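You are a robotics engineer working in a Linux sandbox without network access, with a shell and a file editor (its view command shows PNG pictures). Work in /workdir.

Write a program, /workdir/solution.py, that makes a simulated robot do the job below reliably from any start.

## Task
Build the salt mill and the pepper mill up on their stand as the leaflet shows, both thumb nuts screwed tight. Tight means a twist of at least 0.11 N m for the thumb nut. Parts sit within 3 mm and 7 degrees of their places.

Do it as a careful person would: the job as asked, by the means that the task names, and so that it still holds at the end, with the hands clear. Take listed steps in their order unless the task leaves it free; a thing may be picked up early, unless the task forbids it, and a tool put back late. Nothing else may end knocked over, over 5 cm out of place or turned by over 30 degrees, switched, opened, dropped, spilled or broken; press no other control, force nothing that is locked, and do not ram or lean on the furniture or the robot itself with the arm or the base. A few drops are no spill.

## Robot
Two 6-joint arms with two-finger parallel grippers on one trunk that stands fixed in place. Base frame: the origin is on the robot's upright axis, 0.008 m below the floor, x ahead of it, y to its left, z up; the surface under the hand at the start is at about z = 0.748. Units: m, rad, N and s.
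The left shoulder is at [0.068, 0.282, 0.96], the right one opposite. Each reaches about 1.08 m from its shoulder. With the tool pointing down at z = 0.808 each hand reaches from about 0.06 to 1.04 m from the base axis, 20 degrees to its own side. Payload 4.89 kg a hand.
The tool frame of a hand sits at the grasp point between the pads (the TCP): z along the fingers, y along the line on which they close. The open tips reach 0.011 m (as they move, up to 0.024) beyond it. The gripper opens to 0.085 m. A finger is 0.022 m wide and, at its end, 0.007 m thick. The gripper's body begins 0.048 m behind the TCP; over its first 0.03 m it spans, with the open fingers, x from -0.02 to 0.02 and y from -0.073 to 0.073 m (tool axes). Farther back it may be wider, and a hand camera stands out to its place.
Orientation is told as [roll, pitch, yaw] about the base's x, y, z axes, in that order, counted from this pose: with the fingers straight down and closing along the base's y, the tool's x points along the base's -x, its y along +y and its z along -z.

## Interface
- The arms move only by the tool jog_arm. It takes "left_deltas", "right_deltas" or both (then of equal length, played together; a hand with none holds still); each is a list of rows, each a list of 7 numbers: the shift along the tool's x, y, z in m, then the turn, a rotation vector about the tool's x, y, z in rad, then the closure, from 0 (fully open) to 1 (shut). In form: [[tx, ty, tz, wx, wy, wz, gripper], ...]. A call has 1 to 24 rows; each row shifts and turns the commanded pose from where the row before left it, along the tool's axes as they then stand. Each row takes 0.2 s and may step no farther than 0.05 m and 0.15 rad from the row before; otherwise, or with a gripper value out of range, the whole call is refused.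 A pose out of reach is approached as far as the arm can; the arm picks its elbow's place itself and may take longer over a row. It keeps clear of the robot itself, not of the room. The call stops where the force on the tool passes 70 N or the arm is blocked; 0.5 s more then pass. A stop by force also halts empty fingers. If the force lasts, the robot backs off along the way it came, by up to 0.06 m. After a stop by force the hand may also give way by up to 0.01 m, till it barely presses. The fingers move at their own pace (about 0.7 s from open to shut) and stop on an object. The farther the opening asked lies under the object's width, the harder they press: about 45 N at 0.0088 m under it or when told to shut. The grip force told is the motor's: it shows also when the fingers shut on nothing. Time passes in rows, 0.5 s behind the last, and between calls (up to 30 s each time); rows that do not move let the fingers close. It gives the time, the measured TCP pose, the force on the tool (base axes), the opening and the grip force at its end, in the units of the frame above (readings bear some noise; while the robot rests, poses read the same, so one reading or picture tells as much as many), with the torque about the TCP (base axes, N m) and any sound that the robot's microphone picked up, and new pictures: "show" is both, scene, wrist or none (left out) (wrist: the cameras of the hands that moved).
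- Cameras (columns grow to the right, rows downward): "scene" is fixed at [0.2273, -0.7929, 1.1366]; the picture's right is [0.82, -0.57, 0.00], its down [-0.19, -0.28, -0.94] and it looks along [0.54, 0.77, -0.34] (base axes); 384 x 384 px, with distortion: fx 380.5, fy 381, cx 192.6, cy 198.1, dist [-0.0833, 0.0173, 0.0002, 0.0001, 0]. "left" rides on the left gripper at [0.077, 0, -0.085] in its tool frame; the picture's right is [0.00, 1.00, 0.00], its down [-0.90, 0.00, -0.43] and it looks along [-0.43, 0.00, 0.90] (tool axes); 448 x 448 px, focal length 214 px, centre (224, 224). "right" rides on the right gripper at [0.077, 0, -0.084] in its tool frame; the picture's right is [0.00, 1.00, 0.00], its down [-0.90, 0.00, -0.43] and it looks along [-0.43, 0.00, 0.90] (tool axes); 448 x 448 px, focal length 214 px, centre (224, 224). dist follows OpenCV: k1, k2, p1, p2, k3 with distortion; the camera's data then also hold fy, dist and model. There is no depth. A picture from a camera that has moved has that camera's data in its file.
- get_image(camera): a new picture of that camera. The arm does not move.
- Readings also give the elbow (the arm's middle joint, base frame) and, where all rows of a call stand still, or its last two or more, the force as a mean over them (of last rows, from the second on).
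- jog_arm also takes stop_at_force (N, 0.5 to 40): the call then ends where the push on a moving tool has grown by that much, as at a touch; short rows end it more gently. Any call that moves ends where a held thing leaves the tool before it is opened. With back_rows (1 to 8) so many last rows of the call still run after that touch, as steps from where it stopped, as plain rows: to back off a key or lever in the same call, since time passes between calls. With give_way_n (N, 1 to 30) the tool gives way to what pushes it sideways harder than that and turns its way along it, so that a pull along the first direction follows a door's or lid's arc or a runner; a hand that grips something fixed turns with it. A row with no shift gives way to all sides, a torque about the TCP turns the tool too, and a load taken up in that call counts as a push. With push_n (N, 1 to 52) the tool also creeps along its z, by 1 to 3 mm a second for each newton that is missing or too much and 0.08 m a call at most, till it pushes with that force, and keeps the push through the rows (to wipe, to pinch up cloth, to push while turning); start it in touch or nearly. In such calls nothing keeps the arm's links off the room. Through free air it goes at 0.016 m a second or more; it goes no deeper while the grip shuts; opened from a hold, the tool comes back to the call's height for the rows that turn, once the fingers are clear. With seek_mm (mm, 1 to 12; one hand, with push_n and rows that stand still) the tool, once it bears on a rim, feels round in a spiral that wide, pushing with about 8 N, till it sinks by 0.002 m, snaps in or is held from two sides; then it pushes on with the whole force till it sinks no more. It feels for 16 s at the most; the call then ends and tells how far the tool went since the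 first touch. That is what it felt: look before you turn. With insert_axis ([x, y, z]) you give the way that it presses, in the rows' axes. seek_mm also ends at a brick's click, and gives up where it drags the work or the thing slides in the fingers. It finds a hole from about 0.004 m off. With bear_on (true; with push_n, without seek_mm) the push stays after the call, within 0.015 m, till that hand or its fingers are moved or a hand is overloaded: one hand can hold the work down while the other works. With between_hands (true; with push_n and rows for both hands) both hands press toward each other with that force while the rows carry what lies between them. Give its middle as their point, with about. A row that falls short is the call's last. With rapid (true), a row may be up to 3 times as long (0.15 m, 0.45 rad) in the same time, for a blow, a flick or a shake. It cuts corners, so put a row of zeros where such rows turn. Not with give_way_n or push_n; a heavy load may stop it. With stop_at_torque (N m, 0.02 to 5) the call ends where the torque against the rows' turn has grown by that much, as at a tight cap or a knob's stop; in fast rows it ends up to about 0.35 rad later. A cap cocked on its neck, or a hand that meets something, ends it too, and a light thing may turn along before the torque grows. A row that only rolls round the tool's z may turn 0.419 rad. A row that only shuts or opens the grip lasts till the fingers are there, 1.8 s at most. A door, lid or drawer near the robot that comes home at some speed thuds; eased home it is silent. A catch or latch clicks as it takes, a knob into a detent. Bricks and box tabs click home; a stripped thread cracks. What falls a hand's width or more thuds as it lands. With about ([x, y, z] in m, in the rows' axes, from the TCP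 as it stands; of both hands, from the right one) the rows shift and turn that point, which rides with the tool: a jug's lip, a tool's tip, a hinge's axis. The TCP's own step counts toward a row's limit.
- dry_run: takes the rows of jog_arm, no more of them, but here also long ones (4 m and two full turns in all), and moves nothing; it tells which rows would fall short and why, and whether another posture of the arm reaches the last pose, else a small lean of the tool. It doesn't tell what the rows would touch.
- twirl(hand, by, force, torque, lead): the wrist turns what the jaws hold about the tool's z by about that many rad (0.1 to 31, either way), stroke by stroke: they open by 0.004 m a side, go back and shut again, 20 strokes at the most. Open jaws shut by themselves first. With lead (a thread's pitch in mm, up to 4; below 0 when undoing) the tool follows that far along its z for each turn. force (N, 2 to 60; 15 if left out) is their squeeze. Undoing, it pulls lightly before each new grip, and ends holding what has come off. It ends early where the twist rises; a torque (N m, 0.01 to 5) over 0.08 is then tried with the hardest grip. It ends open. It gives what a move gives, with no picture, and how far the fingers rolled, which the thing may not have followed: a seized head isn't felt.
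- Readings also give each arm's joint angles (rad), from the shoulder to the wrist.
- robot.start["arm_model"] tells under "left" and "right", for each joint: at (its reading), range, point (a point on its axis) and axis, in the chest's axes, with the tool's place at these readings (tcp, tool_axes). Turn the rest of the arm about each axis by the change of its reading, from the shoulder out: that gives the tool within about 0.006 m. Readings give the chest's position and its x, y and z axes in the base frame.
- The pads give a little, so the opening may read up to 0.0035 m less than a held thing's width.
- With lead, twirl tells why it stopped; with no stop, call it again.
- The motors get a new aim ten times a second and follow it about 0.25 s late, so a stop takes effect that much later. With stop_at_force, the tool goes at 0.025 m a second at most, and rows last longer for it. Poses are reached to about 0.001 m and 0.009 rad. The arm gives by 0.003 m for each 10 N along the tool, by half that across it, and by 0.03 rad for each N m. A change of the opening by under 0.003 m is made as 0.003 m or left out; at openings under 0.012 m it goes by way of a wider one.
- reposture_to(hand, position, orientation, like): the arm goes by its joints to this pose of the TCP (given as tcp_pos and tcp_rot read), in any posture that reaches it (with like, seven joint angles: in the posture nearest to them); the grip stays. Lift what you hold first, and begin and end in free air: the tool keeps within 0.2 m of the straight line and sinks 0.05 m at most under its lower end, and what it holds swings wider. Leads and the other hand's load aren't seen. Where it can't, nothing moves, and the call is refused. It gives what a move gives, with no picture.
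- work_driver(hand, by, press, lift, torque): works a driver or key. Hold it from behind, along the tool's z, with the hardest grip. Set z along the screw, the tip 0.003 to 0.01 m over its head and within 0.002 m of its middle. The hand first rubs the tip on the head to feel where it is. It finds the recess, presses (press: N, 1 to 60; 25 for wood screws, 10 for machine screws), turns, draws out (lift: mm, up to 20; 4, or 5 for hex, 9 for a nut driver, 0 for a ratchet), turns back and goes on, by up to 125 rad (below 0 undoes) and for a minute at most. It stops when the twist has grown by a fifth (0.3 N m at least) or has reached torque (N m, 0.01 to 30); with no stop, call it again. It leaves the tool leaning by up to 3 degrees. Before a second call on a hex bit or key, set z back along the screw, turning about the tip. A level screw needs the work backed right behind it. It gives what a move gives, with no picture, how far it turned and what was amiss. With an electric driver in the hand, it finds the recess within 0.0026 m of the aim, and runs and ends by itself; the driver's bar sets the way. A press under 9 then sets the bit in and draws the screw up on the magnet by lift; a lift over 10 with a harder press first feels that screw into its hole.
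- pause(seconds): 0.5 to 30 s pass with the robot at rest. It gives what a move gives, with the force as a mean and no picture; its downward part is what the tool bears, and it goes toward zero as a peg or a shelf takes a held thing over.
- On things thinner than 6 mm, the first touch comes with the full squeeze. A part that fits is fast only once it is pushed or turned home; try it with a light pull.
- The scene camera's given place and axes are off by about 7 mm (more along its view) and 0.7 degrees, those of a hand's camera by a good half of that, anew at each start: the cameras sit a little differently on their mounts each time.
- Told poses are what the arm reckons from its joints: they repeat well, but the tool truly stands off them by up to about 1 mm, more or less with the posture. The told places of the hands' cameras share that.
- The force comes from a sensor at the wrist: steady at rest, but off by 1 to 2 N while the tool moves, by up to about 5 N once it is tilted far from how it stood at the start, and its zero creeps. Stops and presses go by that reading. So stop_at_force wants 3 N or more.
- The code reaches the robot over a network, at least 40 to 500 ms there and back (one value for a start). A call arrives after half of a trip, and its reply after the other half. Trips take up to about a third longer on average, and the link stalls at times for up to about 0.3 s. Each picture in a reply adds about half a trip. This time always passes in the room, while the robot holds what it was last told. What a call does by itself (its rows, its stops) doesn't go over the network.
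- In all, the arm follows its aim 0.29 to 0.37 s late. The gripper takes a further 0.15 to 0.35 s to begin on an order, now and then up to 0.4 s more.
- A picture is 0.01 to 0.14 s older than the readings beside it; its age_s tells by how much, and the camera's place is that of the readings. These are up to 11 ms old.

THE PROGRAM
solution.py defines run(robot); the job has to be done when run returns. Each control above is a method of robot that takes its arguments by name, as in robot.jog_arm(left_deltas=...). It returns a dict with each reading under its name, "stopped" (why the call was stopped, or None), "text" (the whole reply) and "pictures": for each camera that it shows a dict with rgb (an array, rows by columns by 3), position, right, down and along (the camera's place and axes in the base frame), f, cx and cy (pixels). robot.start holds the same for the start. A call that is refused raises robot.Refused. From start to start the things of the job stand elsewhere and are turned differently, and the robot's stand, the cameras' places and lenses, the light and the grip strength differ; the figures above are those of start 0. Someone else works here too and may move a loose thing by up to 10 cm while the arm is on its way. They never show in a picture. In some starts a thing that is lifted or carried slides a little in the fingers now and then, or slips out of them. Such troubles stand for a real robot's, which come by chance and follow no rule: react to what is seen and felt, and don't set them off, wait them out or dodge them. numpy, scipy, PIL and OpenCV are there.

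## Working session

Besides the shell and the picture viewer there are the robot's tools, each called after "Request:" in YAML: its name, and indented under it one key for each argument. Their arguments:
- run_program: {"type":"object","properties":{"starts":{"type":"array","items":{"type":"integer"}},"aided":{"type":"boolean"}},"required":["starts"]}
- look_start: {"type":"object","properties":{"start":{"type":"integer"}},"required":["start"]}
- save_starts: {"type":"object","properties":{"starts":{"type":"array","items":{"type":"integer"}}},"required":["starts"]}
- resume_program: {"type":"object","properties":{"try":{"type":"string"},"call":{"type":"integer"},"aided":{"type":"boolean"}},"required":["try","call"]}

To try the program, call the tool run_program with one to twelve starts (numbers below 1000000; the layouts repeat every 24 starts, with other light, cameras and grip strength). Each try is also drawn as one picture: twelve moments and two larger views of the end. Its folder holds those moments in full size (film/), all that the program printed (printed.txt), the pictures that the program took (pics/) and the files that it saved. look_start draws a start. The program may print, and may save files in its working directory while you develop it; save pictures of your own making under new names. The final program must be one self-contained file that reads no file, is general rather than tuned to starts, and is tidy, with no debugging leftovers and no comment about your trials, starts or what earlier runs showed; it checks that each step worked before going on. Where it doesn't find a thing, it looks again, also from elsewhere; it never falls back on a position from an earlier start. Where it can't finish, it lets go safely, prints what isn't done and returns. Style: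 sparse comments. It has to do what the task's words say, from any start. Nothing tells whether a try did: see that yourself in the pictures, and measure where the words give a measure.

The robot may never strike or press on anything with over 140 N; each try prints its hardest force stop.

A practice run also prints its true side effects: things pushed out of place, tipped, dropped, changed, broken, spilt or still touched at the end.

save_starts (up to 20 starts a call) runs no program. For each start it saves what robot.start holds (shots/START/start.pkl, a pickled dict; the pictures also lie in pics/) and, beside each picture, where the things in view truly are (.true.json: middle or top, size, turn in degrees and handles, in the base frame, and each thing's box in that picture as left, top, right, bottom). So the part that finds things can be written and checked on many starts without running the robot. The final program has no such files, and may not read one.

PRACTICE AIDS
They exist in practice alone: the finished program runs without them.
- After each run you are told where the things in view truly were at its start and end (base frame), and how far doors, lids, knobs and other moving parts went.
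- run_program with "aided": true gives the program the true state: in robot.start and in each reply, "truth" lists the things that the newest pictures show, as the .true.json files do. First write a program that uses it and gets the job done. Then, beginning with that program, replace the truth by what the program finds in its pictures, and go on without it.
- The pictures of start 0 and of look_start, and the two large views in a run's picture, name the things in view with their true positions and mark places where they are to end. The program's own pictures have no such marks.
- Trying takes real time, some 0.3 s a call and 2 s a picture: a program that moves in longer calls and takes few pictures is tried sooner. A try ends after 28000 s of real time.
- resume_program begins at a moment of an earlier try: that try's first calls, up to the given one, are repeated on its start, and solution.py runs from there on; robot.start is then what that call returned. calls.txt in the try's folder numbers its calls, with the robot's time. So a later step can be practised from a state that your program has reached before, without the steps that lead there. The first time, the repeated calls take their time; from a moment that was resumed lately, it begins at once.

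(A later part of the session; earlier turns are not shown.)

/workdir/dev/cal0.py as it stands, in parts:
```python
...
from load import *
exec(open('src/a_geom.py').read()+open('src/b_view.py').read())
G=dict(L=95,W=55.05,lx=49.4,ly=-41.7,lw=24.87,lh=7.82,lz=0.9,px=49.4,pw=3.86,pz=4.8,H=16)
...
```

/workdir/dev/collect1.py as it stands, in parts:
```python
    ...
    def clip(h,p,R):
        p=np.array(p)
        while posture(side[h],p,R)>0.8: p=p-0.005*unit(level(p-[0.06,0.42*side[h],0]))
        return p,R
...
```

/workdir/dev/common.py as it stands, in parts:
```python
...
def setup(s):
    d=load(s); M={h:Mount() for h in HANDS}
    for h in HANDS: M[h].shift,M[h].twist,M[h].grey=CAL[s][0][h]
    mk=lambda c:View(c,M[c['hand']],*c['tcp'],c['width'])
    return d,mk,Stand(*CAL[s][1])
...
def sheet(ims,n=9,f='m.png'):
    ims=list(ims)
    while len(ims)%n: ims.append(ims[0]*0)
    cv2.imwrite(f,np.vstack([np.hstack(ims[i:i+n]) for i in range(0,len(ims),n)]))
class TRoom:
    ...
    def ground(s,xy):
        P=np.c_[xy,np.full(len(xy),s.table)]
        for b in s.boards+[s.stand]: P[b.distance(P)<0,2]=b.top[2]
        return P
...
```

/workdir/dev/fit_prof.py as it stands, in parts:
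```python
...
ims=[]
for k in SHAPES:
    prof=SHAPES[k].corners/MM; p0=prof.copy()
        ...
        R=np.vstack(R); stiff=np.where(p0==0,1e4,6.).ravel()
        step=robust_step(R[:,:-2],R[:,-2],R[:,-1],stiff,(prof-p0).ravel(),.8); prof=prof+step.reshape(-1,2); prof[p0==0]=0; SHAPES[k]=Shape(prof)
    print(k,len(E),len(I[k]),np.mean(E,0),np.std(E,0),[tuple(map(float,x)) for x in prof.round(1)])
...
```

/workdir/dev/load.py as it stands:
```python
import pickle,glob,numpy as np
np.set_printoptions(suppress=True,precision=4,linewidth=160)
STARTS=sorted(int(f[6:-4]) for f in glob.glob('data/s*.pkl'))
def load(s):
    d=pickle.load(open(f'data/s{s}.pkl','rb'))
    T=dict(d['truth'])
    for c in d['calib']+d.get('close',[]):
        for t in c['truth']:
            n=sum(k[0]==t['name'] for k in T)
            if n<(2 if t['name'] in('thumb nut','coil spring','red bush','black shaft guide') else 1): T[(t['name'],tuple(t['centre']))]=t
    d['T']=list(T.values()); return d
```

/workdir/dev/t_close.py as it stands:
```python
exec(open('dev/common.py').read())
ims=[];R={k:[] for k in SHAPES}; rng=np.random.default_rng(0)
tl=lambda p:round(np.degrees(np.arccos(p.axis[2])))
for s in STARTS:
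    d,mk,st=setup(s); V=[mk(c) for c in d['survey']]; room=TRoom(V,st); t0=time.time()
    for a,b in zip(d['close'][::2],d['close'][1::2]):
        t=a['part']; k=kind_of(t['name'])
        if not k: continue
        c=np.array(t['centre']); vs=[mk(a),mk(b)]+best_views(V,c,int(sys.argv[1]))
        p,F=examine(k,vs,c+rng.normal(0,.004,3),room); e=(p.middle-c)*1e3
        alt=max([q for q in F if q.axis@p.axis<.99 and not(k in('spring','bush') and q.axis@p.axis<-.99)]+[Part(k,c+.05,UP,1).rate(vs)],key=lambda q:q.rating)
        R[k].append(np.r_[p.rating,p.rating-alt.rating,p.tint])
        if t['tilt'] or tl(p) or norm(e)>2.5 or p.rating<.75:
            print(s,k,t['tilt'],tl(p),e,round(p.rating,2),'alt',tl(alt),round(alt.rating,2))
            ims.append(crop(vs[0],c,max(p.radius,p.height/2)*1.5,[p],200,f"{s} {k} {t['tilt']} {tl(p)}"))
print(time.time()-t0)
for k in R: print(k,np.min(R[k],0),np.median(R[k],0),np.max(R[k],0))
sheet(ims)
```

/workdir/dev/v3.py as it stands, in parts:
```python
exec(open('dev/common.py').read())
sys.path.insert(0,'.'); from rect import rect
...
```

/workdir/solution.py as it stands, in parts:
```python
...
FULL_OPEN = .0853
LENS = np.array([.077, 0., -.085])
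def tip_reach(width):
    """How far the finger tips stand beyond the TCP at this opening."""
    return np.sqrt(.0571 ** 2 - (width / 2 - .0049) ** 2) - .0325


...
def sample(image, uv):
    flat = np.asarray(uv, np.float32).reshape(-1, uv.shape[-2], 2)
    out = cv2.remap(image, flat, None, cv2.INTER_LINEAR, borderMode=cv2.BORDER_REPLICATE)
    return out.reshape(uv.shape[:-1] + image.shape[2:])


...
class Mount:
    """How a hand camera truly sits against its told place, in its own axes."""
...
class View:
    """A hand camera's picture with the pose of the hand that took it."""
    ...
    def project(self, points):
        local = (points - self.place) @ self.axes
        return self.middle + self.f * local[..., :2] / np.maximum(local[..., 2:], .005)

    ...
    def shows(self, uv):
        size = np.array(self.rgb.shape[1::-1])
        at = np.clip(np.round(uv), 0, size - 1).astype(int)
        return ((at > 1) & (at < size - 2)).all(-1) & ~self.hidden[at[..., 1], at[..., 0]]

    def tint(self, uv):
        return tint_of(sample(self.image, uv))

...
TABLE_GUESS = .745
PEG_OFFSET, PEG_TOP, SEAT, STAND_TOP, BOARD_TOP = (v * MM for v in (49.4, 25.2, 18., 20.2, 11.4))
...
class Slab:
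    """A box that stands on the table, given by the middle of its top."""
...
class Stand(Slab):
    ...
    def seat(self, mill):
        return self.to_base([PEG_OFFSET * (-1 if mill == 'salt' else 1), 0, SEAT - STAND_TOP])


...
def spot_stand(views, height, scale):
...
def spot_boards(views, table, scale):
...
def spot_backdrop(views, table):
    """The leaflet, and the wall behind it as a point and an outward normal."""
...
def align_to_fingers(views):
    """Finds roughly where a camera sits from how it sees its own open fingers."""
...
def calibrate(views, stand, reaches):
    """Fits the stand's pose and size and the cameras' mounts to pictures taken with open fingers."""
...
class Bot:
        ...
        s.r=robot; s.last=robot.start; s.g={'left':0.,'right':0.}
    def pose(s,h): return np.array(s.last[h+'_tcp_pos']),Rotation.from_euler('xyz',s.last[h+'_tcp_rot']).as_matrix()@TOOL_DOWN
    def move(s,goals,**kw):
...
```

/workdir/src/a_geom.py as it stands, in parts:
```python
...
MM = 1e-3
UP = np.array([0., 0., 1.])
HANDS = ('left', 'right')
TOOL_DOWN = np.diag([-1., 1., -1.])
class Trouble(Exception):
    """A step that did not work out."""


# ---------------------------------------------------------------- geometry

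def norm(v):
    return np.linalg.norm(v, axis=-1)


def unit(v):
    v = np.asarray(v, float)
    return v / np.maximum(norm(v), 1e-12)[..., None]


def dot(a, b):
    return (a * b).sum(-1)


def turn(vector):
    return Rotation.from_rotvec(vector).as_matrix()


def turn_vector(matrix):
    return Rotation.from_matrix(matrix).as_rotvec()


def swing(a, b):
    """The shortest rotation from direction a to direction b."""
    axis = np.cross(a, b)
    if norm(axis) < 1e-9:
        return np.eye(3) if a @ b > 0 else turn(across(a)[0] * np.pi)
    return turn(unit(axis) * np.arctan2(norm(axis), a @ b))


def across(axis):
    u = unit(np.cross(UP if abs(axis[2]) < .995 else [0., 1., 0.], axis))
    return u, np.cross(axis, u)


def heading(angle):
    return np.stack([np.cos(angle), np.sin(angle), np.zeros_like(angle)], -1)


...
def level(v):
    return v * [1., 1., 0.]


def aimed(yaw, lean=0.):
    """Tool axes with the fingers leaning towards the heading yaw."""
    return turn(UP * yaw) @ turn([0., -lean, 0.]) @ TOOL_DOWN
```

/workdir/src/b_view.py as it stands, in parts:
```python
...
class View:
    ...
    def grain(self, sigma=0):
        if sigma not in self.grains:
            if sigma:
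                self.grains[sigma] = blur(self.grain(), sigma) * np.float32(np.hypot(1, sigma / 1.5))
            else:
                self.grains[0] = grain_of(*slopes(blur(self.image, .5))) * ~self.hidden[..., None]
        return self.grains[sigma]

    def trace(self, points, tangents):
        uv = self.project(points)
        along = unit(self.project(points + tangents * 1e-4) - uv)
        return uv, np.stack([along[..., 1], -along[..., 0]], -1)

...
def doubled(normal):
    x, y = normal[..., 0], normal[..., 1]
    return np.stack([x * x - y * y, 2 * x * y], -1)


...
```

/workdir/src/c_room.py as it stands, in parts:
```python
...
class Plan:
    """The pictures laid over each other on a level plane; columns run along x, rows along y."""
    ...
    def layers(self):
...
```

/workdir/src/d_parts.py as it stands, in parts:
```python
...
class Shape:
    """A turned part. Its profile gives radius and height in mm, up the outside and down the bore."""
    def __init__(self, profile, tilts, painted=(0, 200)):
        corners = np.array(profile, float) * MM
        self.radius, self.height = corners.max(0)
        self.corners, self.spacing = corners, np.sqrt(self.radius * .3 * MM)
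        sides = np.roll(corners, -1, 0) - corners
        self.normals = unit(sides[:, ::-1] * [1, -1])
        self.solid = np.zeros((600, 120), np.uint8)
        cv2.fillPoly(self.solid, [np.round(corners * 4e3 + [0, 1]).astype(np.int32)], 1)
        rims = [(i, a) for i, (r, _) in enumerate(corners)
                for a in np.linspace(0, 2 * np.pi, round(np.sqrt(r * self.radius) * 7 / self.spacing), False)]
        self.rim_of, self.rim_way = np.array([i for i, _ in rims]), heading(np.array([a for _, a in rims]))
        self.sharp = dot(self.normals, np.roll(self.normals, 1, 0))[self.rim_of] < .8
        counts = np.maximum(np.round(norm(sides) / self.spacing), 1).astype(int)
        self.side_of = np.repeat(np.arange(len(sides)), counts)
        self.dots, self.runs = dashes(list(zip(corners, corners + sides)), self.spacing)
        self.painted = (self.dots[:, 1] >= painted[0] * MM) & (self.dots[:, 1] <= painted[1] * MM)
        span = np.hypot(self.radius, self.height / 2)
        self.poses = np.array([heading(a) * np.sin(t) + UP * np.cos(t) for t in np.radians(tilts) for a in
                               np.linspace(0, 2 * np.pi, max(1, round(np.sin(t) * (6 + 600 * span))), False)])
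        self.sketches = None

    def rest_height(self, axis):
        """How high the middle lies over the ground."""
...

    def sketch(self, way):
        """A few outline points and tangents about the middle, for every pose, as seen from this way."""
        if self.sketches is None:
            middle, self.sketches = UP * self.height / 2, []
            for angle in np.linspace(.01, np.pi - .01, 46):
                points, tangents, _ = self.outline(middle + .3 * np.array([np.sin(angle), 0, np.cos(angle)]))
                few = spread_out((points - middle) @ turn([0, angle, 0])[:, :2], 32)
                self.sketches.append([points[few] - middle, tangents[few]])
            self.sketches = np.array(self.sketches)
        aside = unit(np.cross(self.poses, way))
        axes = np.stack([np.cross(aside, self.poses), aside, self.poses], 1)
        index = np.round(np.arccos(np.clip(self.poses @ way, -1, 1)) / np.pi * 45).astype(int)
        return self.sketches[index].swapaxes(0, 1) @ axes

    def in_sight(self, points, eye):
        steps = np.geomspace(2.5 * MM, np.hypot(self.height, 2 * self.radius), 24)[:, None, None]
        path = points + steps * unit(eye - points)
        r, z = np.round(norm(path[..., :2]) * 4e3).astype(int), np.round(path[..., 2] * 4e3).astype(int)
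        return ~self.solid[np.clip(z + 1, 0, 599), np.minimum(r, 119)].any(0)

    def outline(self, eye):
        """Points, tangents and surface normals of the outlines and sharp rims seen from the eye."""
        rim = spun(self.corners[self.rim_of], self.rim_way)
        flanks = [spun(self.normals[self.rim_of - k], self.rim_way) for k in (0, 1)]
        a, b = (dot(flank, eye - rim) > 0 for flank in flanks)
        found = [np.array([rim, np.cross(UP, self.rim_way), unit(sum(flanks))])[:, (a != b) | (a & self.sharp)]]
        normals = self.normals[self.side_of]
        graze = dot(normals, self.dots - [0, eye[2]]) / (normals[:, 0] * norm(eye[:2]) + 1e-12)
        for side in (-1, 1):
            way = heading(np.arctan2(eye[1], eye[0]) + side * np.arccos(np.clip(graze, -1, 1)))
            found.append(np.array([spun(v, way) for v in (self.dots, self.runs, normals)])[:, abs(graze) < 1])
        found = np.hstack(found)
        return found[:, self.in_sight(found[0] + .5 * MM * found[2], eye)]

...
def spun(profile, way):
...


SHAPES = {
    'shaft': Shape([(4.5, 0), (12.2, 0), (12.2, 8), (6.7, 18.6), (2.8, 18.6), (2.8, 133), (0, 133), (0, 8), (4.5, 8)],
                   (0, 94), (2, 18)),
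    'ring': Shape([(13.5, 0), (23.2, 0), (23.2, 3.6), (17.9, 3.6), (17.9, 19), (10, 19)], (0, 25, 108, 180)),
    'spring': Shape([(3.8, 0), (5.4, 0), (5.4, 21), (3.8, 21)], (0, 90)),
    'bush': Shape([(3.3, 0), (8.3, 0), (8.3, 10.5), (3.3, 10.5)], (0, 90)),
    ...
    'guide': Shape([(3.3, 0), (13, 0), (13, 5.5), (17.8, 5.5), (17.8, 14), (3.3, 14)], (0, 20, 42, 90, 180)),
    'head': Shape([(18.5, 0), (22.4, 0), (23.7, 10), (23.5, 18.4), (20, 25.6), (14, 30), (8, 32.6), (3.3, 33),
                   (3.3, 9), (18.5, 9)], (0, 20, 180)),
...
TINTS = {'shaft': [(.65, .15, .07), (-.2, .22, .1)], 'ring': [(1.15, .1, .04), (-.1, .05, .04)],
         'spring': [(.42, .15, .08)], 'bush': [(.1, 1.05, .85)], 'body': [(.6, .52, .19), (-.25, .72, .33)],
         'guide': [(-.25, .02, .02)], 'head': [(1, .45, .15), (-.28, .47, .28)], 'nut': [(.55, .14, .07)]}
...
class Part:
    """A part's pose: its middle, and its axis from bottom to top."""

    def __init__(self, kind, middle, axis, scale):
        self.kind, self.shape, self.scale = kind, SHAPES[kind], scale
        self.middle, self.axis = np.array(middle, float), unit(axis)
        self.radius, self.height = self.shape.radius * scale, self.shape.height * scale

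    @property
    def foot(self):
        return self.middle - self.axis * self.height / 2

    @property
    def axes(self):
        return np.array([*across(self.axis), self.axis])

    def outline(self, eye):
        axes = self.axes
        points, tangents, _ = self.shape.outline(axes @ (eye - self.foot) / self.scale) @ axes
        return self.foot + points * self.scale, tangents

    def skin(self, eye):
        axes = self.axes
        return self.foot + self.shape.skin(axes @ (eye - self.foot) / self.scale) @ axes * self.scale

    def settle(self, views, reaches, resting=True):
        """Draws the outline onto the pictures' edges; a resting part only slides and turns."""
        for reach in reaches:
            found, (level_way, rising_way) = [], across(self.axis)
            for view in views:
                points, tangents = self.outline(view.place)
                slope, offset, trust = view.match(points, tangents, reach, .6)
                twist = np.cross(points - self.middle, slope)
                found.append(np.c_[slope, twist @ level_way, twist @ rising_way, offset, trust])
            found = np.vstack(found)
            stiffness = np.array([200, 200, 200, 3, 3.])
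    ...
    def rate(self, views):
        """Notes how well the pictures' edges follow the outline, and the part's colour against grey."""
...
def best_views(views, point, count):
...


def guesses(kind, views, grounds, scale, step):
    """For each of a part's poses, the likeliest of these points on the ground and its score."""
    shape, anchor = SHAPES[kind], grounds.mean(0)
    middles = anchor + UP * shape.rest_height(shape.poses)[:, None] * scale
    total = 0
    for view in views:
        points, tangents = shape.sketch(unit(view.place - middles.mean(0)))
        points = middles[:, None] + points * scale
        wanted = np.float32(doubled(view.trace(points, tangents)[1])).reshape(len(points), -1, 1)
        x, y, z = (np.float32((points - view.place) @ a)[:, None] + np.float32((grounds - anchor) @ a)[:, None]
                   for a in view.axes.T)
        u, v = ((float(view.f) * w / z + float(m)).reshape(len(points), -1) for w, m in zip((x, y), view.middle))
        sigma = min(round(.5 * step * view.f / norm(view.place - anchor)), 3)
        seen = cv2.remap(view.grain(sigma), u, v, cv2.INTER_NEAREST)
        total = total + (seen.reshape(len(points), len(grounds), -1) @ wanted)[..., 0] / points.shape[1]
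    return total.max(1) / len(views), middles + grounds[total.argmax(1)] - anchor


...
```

View /workdir/m.png

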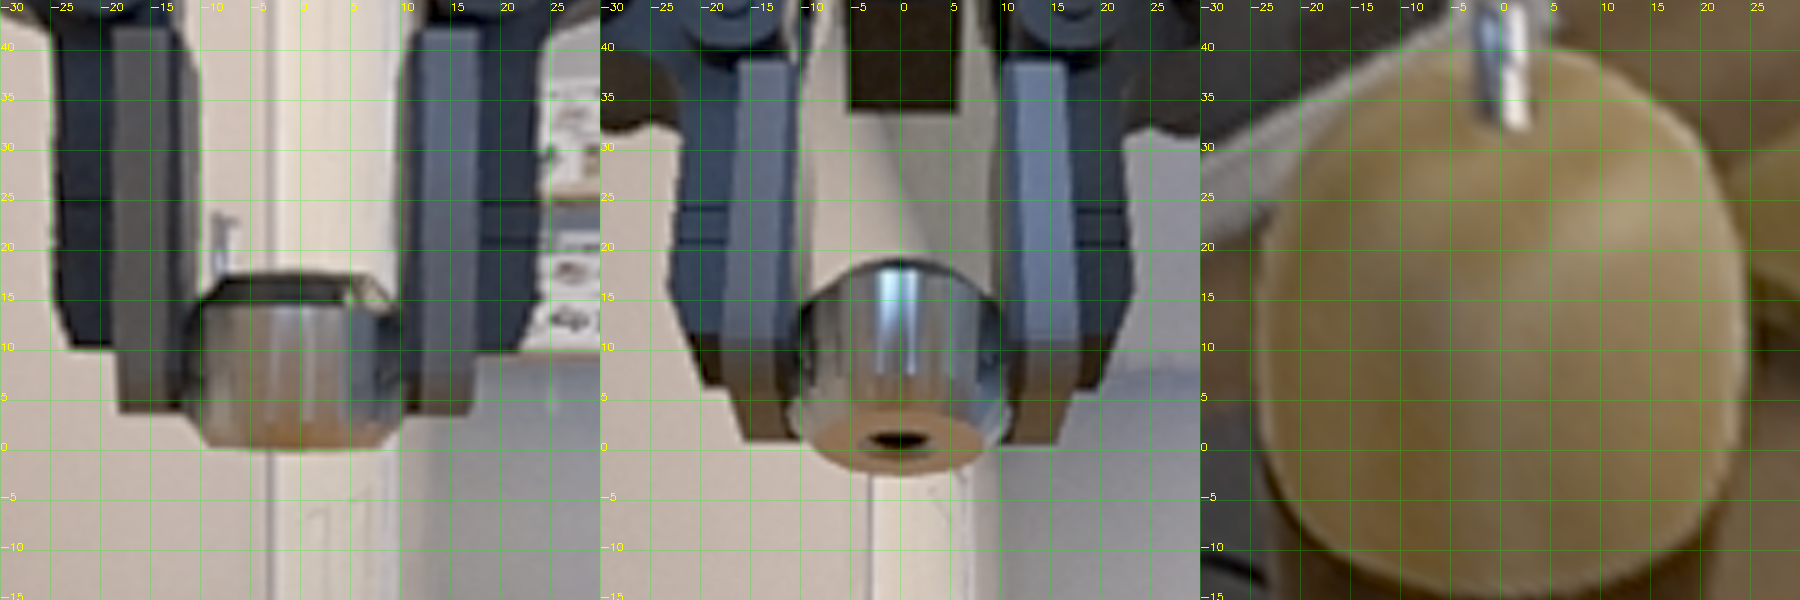

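```bash
cd /workdir && export OMP_NUM_THREADS=1 && python3 - <<'E'
s=open('src/d_parts.py').read()
a=s.index("    'head': Shape"); b=s.index("}\n\n\n# Tints")
s=s[:a]+'''    'head': Shape([(18.5, 0), (22.4, 0), (23.5, 7), (23.5, 18), (22.3, 24), (19, 29), (13, 33), (3.3, 33),
                   (3.3, 9), (18.5, 9)], (0, 20, 180)),
    'nut': Shape([(3.8, 0), (8.7, 0), (10.8, 3), (10.8, 13.2), (7.5, 17.5), (0, 17.5), (0, 14), (3, 14)],
                 (0, 90, 130, 180)),
'''+s[b:]
s=s.replace("[self.rim_of] < .8","[self.rim_of] < .825")
s=s.replace('''    def sketch(self, way):
        """A few outline points and tangents about the middle, for every pose, as seen from this way."""''','''    def sketch(self, way, poses):
        """A few outline points and tangents about the middle, for each axis, as seen from this way."""''')
a=s.index("        aside = unit(np.cross(self.poses"); b=s.index("    def in_sight")
s=s[:a]+s[a:b].replace("self.poses","poses")+s[b:]
a=s.index("def guesses")
s=s[:a]+'''def likeness(kind, views, poses, middles, offsets, scale, step):
    """Edge agreement for each pose (an axis and a middle) when shifted by each of the offsets."""
    total = 0
    for view in views:
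        way = view.place - middles.mean(0)
        points, tangents = SHAPES[kind].sketch(unit(way), poses)
        points = middles[:, None] + points * scale
        wanted = np.float32(doubled(view.trace(points, tangents)[1])).reshape(len(poses), -1, 1)
        x, y, z = (np.float32((points - view.place) @ a)[:, None] + np.float32(offsets @ a)[:, None]
                   for a in view.axes.T)
        u, v = ((float(view.f) * w / z + float(m)).reshape(len(poses), -1) for w, m in zip((x, y), view.middle))
        seen = cv2.remap(view.grain(min(round(.5 * step * view.f / norm(way)), 3)), u, v, cv2.INTER_NEAREST)
        total = total + (seen.reshape(len(poses), len(offsets), -1) @ wanted)[..., 0] / points.shape[1]
    return total / len(views)


def lattice(span, step, dimensions):
    ticks = np.arange(step / 2 - span, span, step)
    return np.array(np.meshgrid(*[ticks] * dimensions)).reshape(dimensions, -1).T


def resting_guesses(kind, views, spot, room, span, step):
    """For each pose in which a part can rest, its best score and middle near the spot."""
    shape, grounds = SHAPES[kind], room.ground(spot[:2] + lattice(span, step, 2))
    offsets = grounds - grounds.mean(0)
    middles = grounds.mean(0) + UP * shape.rest_height(shape.poses)[:, None] * room.scale
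    scores = likeness(kind, views, shape.poses, middles, offsets, room.scale, step)
    return scores.max(1), middles + offsets[scores.argmax(1)]


def leaning_guess(part, views):
    """The best pose near this one for a part that leans on something."""
    step = min(1.5 * MM, part.radius / 5)
    pitch = 2.4 * step / np.hypot(part.radius, part.height / 2)
    turns = lattice(6 * pitch, pitch, 2)
    poses = turn(turns[norm(turns) < 6 * pitch] @ across(part.axis)) @ part.axis
    offsets = lattice(3.5 * step, step, 3) * [1, 1, 2]
    scores = likeness(part.kind, views, poses, part.middle[None], offsets, part.scale, step)
    i, k = np.unravel_index(scores.argmax(), scores.shape)
    return Part(part.kind, part.middle + offsets[k], poses[i], part.scale)


def examine(kind, views, spot, room, span=.02):
    """The pose of a part of this kind near the spot that best explains the pictures."""
    poses = SHAPES[kind].poses
    scores, middles = resting_guesses(kind, views, spot, room, span, min(.003, SHAPES[kind].radius / 4))
    found, tilts = [], np.round(poses[:, 2], 3)
    for tilt in np.unique(tilts):
        order = [i for i in np.argsort(-scores) if tilts[i] == tilt]
        opposite = [i for i in order if level(poses[i]) @ poses[order[0]] < -.01]
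        found += [Part(kind, middles[i], poses[i], room.scale).settle(views, (4, 3, 2)).rate(views)
                  for i in order[:1] + opposite[:1] if scores[i] > .6 * scores.max() or i == 0]
    best = max(found, key=lambda part: part.rating)
    leaning = leaning_guess(best, views).settle(views, (3, 2, 2), False).rate(views)
    leaning.rating -= .05
    return max(best, leaning, key=lambda part: part.rating), found + [leaning]

'''
open('src/d_parts.py','w').write(s)
E
sed -i 's/Shape(prof)/Shape(prof,(0,))/; s/^for k in SHAPES:/for k in sys.argv[1:]:/' dev/fit_prof.py; python3 dev/fit_prof.py head nut;  python3 dev/t_close.py 0
```

```text
head 19 19 [-0.13 -0.16 -0.03] [0.55 0.49 0.45] [(18.5, 0.0), (22.5, 0.0), (24.1, 7.0), (23.9, 18.1), (22.2, 24.0), (19.1, 29.0), (13.0, 33.0), (3.2, 33.1), (3.4, 9.0), (18.5, 9.0)]
nut 17 17 [-0.26 -0.13 -0.05] [0.52 0.57 0.27] [(3.8, 0.0), (8.6, 0.0), (10.6, 2.8), (11.0, 13.0), (7.6, 17.6), (0.0, 17.5), (0.0, 14.0), (3.0, 14.0)]
0 shaft 0 0 [-0.08 -0.56  0.02] 0.72 alt 0 -0.75
0 head 25 26 [-0.39 -0.89  0.6 ] 1.05 alt 20 0.59
1 head 18 20 [ 0.44 -0.29  0.2 ] 1.03 alt 20 0.7
1 spring 90 90 [-0.35 -0.3   0.65] 0.62 alt 66 0.6
3 nut 88 0 [ 1.47  0.95 -1.49] 0.84 alt 11 0.76
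3 head 0 0 [-17.37  15.56  -0.23] -0.03 alt 180 -0.04
3 body 91 92 [-1.39 -0.16  1.52] 0.96 alt 90 0.76
3 head 16 15 [-0.67 -0.03  1.06] 0.91 alt 20 0.68
3 guide 31 32 [-0.51  0.26 -0.77] 0.81 alt 42 0.72
9 head 20 21 [ 0.52  1.58 -0.02] 0.81 alt 17 0.54
9 guide 36 42 [0.07 0.17 0.69] 0.85 alt 21 0.58
10 head 16 16 [-0.35  0.35 -1.6 ] 0.88 alt 21 0.5
10 body 91 90 [-0.95  0.17  0.41] 1.06 alt 90 0.7
10 nut 131 0 [ 0.99  0.69 -2.84] 0.61 alt 18 0.54
11 guide 42 42 [-0.88 -0.17 -0.74] 0.69 alt 20 0.41
11 spring 0 7 [-0.88 -0.46  1.29] 1.23 alt 0 -0.33
11 body 91 91 [-0.62  0.18  0.38] 0.84 alt 90 0.57
11 body 91 90 [-1.26 -0.7   0.42] 0.94 alt 90 0.66
12 guide 45 42 [-1.01 -0.13 -0.03] 0.86 alt 21 0.55
15 nut 180 0 [ 0.13  0.77 -0.74] 1.02 alt 180 0.98
15 body 91 90 [-0.06  0.35 -0.23] 0.77 alt 90 0.59
16 body 91 90 [-0.24  0.36  0.98] 1.03 alt 90 0.77
16 spring 90 90 [-0.29  0.85  0.49] 0.7 alt 0 0.24
16 body 91 92 [-0.6   0.19  0.47] 0.59 alt 90 0.51
19 guide 12 0 [-1.44 -0.06 -2.95] 0.91 alt 22 0.89
19 bush 90 90 [-0.56 -0.94  0.5 ] 0.83 alt 0 0.52
19 spring 90 97 [-0.52 -1.42  0.73] 0.94 alt 90 0.74
21 bush 90 90 [-0.3  -0.69  0.23] 0.9 alt 0 0.52
21 body 91 92 [-0.33  0.1   1.72] 0.94 alt 90 0.75
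2.042717218399048
shaft [ 0.72  1.07 -0.4   0.09  0.06] [0.95 1.48 0.27 0.16 0.08] [1.1  2.03 1.11 0.23 0.14]
ring [ 0.93  0.3  -0.32  0.01  0.01] [1.04 0.4  0.46 0.06 0.03] [1.1  0.54 1.52 0.14 0.07]
spring [ 0.62  0.03 -0.02 -0.04 -0.01] [1.19 1.38 0.43 0.12 0.08] [1.41 2.36 0.7  0.25 0.14]
bush [ 0.83  0.07 -0.35  0.81  0.78] [1.08 0.76 0.02 1.17 0.96] [1.17 1.63 0.66 1.75 1.14]
body [ 0.59  0.08 -0.7   0.36  0.15] [0.97 0.55 0.28 0.55 0.26] [1.17 1.   0.79 1.01 0.42]
guide [ 0.69  0.01 -0.77 -0.06 -0.01] [ 1.    0.29 -0.37  0.02  0.01] [1.11 0.52 0.05 0.16 0.07]
head [-0.03  0.02 -0.5   0.3   0.1 ] [1.01 0.47 0.52 0.45 0.22] [1.13 0.63 1.24 0.72 0.4 ]
nut [0.61 0.05 0.1  0.07 0.04] [1.12 0.48 0.42 0.11 0.05] [1.26 0.57 0.68 0.17 0.08]
```

View /workdir/m.png

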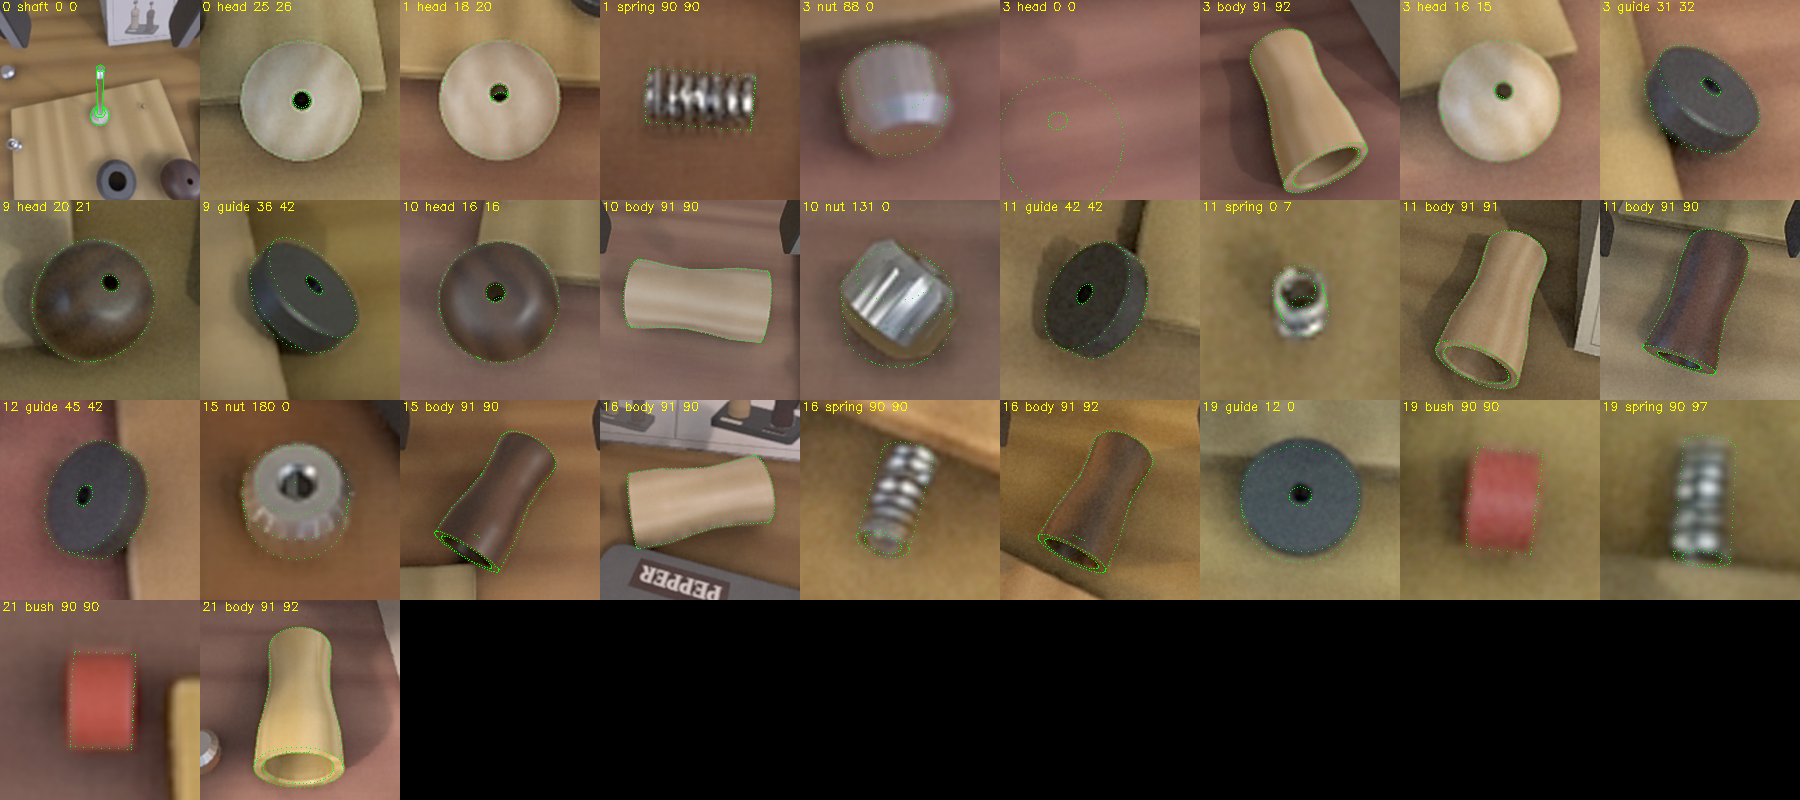

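```bash
cd /workdir && export OMP_NUM_THREADS=1 && cat > dev/q.py <<'E'
exec(open('dev/common.py').read())
ims=[]
for s in (0,3,10,12,16,22):
    d,mk,st=setup(s); V=[mk(c) for c in d['survey']+d['calib']]
    if s==0:
        m=d['start']['arm_model']; print({h:[j['range'] for j in (m[h]['joints'] if 'joints' in m[h] else m[h].values()) if isinstance(j,dict)] for h in HANDS})
    P=Plan(V,st.top[2]-.021,.003); P.origin[0]=.15; t=c=0
    for v,im,seen in P.layers(): t=t+im*seen[...,None]; c=c+seen[...,None]
    im=(t/(c+1e-3)).astype(np.uint8)[:,:,::-1].copy()
    for x in (.3,.4,.5): im[:,round((x-.15)/.003)]=(0,255,0)
    im[round(.8/.003)]=(0,255,0); ims.append(im.swapaxes(0,1)[::-1,::-1])
sheet(ims,3)
E
python3 dev/q.py
```

```text
{'left': [], 'right': []}
```

View /workdir/m.png

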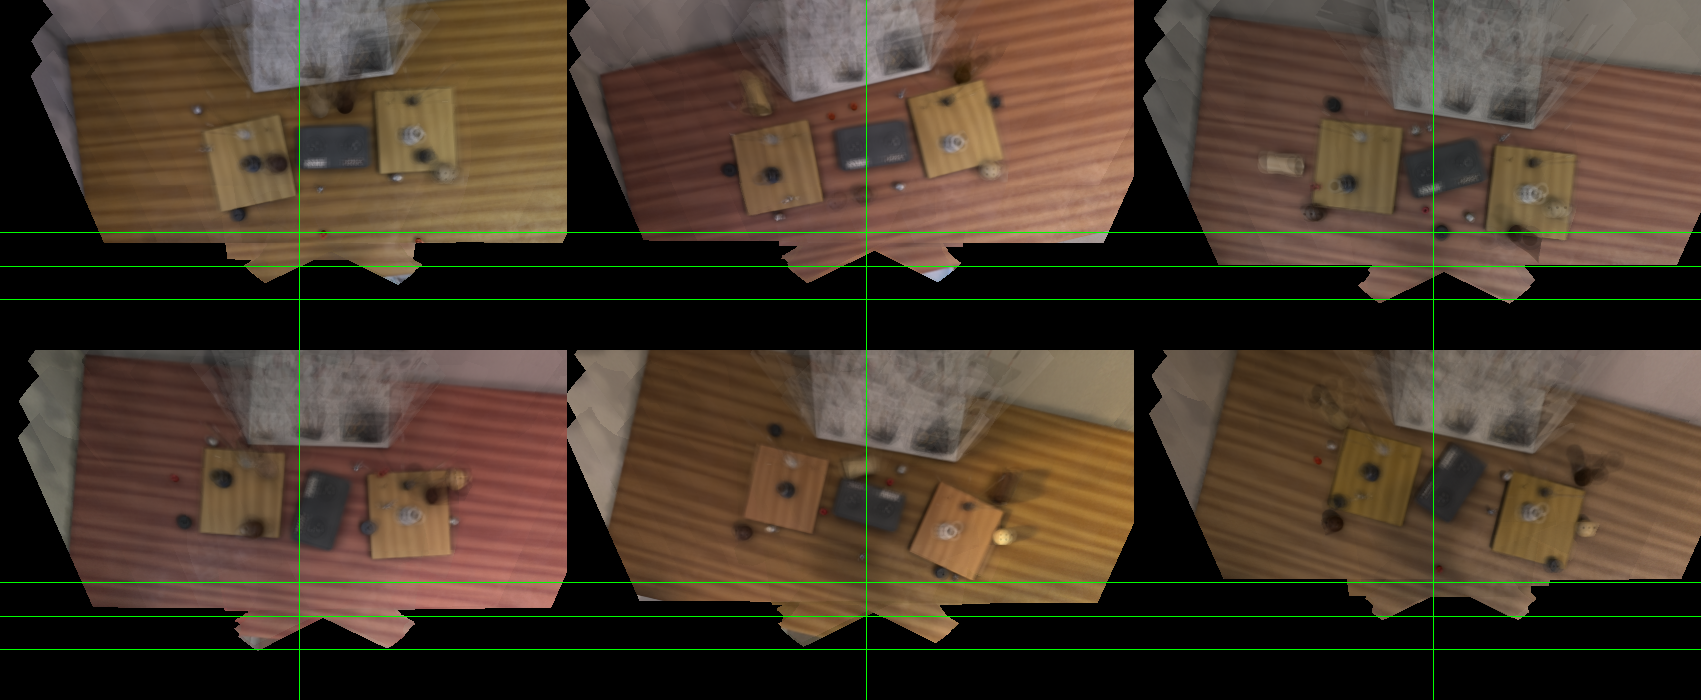

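```bash
cd /workdir && export OMP_NUM_THREADS=1 && python3 - <<'E'
s=open('src/d_parts.py').read()
s=s.replace('''    def outline(self, eye):
        axes = self.axes''','''    @property
    def upright(self):
        return self.axis[2] > .9999

    def moved(self, shift, rotation):
        return Part(self.kind, shift + rotation @ self.middle, rotation @ self.axis, self.scale)

    def distance(self, points):
        along = (points - self.middle) @ self.axis
        radial = np.sqrt(abs(dot(points - self.middle, points - self.middle) - along ** 2)) - self.radius
        along = abs(along) - self.height / 2
        return np.hypot(np.maximum(radial, 0), np.maximum(along, 0)) + np.minimum(np.maximum(radial, along), 0)

    def hull(self):
        corners = self.shape.corners[cv2.convexHull(np.float32(self.shape.corners), returnPoints=False)[:, 0]]
        points = spun(corners, heading(np.arange(12) * np.pi / 6)[:, None]).reshape(-1, 3)
        return self.foot + points @ self.axes * self.scale

    def outline(self, eye):
        axes = self.axes''')
s=s.replace("    return max(best, leaning, key=lambda part: part.rating), found + [leaning]\n","    return max(best, leaning, key=lambda part: part.rating)\n")
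s=s.replace("(22.4, 0), (23.5, 7), (23.5, 18), (22.3, 24)","(22.5, 0), (23.7, 7), (23.7, 18), (22.2, 24)")
open('src/d_parts.py','w').write(s+'\n')
s=open('src/a_geom.py').read()
s=s.replace('''    """A step that did not work out."""
''','''    """A step that did not work out."""


class Slipped(Trouble):
    """The part is not in the fingers."""
''')
open('src/a_geom.py','w').write(s)
E
cat > src/e_world.py <<'E'
# ---------------------------------------------------------------- the table and what is on it

ORDER = ('shaft', 'ring', 'spring', 'bush', 'body', 'guide', 'head', 'nut')
MILLS = ('salt', 'pepper')
LEVELS = dict(shaft=0, ring=0, spring=18.6, bush=39.6, body=3.6, guide=82.1, head=87.6, nut=120.6)
WORK_WIDTH, WORK_DEPTH = .66, .76


class Room:
    def __init__(self, views, stand):
        self.stand, self.scale = stand, stand.scale
        self.table = stand.top[2] - STAND_TOP * self.scale
        self.leaflet, (self.wall, self.front) = spot_backdrop(views, self.table)
        self.leftward = np.cross(self.front, UP)
        self.boards, self.pins, self.loose = [], [], []
        self.mills = {mill: [] for mill in MILLS}

    def home(self, kind, mill):
        rise = LEVELS[kind] * MM + SHAPES[kind].height / 2
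        return Part(kind, self.stand.seat(mill) + UP * rise * self.scale, UP, self.scale)

    def things(self):
        return self.loose + self.mills['salt'] + self.mills['pepper']

    def ground(self, places):
        points = np.c_[places, np.full(len(places), self.table)]
        for slab in self.boards + [self.stand]:
            points[slab.distance(points) < 0, 2] = slab.top[2]
        return points

    def tiles(self, around, radius, step):
        """Points on the ground where a part could be."""
        points = self.ground(around[:2] + lattice(radius, step, 2))
        depth = (points - self.wall) @ self.front
        return points[(self.leaflet.distance(points) > -step / 2) & (depth > 0) & (depth < WORK_DEPTH)
                      & (abs((points - self.stand.top) @ self.leftward) < WORK_WIDTH)]

    def distance(self, points, ignore=(), ground=True):
        """How far the points are from everything; exact up to 0.09 m."""
        flat = points.reshape(-1, 3)
        low, high = flat.min(0) - .17, flat.max(0) + .17
        gap = np.minimum((points - self.wall) @ self.front - .02,
                         WORK_WIDTH + .05 - (points - self.stand.top) @ self.leftward)
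        near = [p for p in self.things() if p not in ignore and (p.middle > low).all() and (p.middle < high).all()]
        for thing in near + [self.leaflet] + ground * (self.boards + self.pins + [self.stand]):
            gap = np.minimum(gap, thing.distance(points))
        return np.minimum(gap, points[..., 2] - self.table) if ground else gap

    def taken(self, part):
        """Whether something known already fills this part's place."""
        core = part.middle + part.axis * part.height * np.array([[-.4], [0], [.4]])
        pegs = [norm(level(part.middle - self.stand.seat(mill))) < .012 for mill in MILLS]
        return any(pegs + [thing.distance(core).min() < .3 * part.radius for thing in self.things()])

    def candidates(self, kind, views, tiles, count):
        """The likeliest parts of a kind on these tiles, best first."""
        step, guesses, found = .004 if SHAPES[kind].radius > .015 else .04 / 15, [], []
        for tile in tiles:
            near = best_views(views, tile, 4)
            patch = self.ground(tile[:2] + lattice(.03, .003, 2)) + UP * .01
            if near and np.mean([norm(sample(v.grain(), v.project(patch))) > .5 for v in near]) > .03:
                scores, middles = resting_guesses(kind, near, tile, self, .02, step)
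                scores[0] += .05
                i = scores.argmax()
                guesses.append((scores[i], Part(kind, middles[i], SHAPES[kind].poses[i], self.scale), near))
        guesses = sorted((g for g in guesses if not self.taken(g[1])), key=lambda g: -g[0])[:8 * count]
        rough = [(part.settle(near, (3,)).rate(near), near) for _, part, near in guesses]
        for part, near in sorted(rough, key=lambda pair: -pair[0].rating):
            if len(found) < count and all(other.distance(part.middle) > .003 for other in found):
                found.append(examine(kind, best_views(views, part.middle, 5) or near, part.middle, self, .012))
        return sorted(found, key=lambda part: -part.rating)


E
cat > src/f_arm.py <<'E'
# ---------------------------------------------------------------- arms

UPPER_ARM, FOREARM, STRETCH, ROLL_LIMIT = .425, .392, .8, 2.95
GRAIN = 1.2 * MM
YAWS = np.arange(24) * np.pi / 12


def finger_points(shut, spread):
    """Corners of the room that the fingers take between these two openings."""
    tip, inner, outer = tip_reach(shut), shut / 2, spread / 2 + .007
    points = [(x, y, tip - z) for x in (-.011, 0, .011) for y in (inner, outer) for z in (0, .012, .026)]
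    points += [(x, outer + .007, tip - z) for x in (-.008, .008) for z in (.006, .02, .036)]
    return np.array([(x, side * y, z) for x, y, z in points for side in (-1, 1)])


def hand_balls(width):
    """Balls (x, y, z, radius) that hold the gripper behind its fingers, and the camera."""
    h, tip = width / 2 / MM, tip_reach(width) / MM
    half = [(x, y, z, 12) for x in (-10, 10)
            for y, z in ((h + 12, tip - 46), (h + 24, tip - 50), (h / 2 + 41, tip / 2 - 62), (60, -74))]
    half += [(0, 12, -68, 22), (0, 30, -88, 26), (-42, 6, -102, 23)]
    middle = [(83, 0, -100, 23), (55, 0, -118, 18)] + [(0, 0, -z, 46) for z in (125, 160, 200, 242)]
    return np.array(half + [(x, -y, z, r) for x, y, z, r in half] + middle) * MM


def carried(points, tcps, tools):
    return tcps[:, None] + points @ tools.swapaxes(1, 2)


class Arm:
    def __init__(self, robot, name):
        self.robot, self.name, self.side = robot, name, 1 if name == 'left' else -1
        self.shoulder = np.array([.06, .42 * self.side, .96])
        self.rest = np.array([.33, .38 * self.side, 1.05])
        self.mount, self.closure, self.held = Mount(), 0., None
        self.read(robot.start)

    def read(self, reply):
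        self.reply, self.stopped = reply, reply.get('stopped')
        self.tcp, self.width = np.array(reply[self.name + '_tcp_pos']), reply[self.name + '_width']
        self.tool = Rotation.from_euler('xyz', reply[self.name + '_tcp_rot']).as_matrix() @ TOOL_DOWN
        self.roll = reply[self.name + '_joint angles'][-1]

    def load(self):
        return self.held.moved(self.tcp, self.tool)

    def picture(self):
        picture = self.robot.get_image(camera=self.name)['pictures'][self.name]
        return View(picture, self.mount, self.tcp, self.tool, self.width)

    def wrist(self, tcps, ways):
        """The last joint's place, the axis of the elbow and that of the middle wrist joint."""
        centre = tcps - .242 * ways
        x, y, _ = (centre - self.shoulder).T
        hinge = heading(np.arctan2(y, x) + self.side * np.arcsin(np.minimum(.134 / np.hypot(x, y), 1)) + np.pi / 2)
        return centre, hinge, unit(np.cross(ways, hinge))

    def rolls(self, tcps, tools):
        out = self.wrist(tcps, tools[..., 2])[2]
        return np.arctan2(dot(out, tools[..., 1]), -dot(out, tools[..., 0]))

    def links(self, tcps, tools):
        """Points along the wrist and forearm, and whether the poses are in reach."""
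        centre, hinge, out = self.wrist(tcps, tools[..., 2])
        knuckle = centre - .1 * out
        end = knuckle + self.side * .134 * hinge
        span, way = norm(end - self.shoulder)[:, None], unit(end - self.shoulder)
        along = (span ** 2 + UPPER_ARM ** 2 - FOREARM ** 2) / (2 * span)
        elbow = self.shoulder + way * along + np.cross(way, hinge) * np.sqrt(np.maximum(UPPER_ARM ** 2 - along ** 2, 0))
        points = [centre - .04 * tools[..., 2], knuckle - .02 * out, (knuckle + end) / 2]
        points += [end + (elbow - end) * k for k in (0, .15, .3, .5)]
        in_reach = (span[:, 0] < STRETCH) & (norm(level(end - self.shoulder)) > .12) & (centre[:, 0] > .28)
        return np.stack(points, 1), in_reach

    def reaches(self, tcps, tools):
        return self.links(tcps, tools)[1] & (abs(self.rolls(tcps, tools)) < ROLL_LIMIT)

    def body_gap(self, distance, tcps, tools, width):
        balls = hand_balls(width)
        return np.minimum((distance(carried(balls[:, :3], tcps, tools)) - balls[:, 3]).min(1),
                          distance(self.links(tcps, tools)[0]).min(1) - .06)

    def gap(self, room, tcps, tools):
        points = finger_points(self.width, self.width)
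        if self.held:
            points = np.vstack([points, self.held.hull()])
        return np.minimum(room.distance(carried(points, tcps, tools)).min(1),
                          self.body_gap(room.distance, tcps, tools, self.width))

    def jog(self, rows, **options):
        rows = [[*map(float, row), float(self.closure)] for row in rows]
        for first in range(0, len(rows), 24):
            self.read(self.robot.jog_arm(**{self.name + '_deltas': rows[first:first + 24]}, **options))
            if self.held and ('left the tool' in (self.stopped or '') or self.width < .002):
                raise Slipped(f'the {self.held.kind} slipped out of the fingers')
            if self.stopped and not options:
                raise Trouble(self.stopped)
            if self.stopped:
                return

    def open_to(self, width):
        self.closure = np.clip(1 - width / FULL_OPEN, 0, 1)
        self.jog(np.zeros((2, 6)))

    def sweep(self, start, tcp, tool):
        """Poses from start to the goal, on which the last joint stays within its range."""
        roll = self.rolls(tcp, tool)
        count = int(max(norm(tcp - start) / .045, abs(roll - self.roll) / .3)) + 1
        while True:
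            k = np.linspace(0, 1, count + 1)[:, None]
            tcps, ways = start + k * (tcp - start), unit(self.tool[:, 2] + k * (tool - self.tool)[:, 2])
            out, rolls = self.wrist(tcps, ways)[2], self.roll + k * (roll - self.roll)
            x = -np.cos(rolls) * out - np.sin(rolls) * np.cross(ways, out)
            tools = np.stack([x, np.cross(ways, x), ways], -1)
            tools[0] = self.tool
            if norm(turn_vector(tools[:-1].swapaxes(1, 2) @ tools[1:])).max() < .145:
                return tcps, tools
            count += 1

    def go(self, tcp, tool, height=None):
        """Moves to the pose; with a height, by way of that height."""
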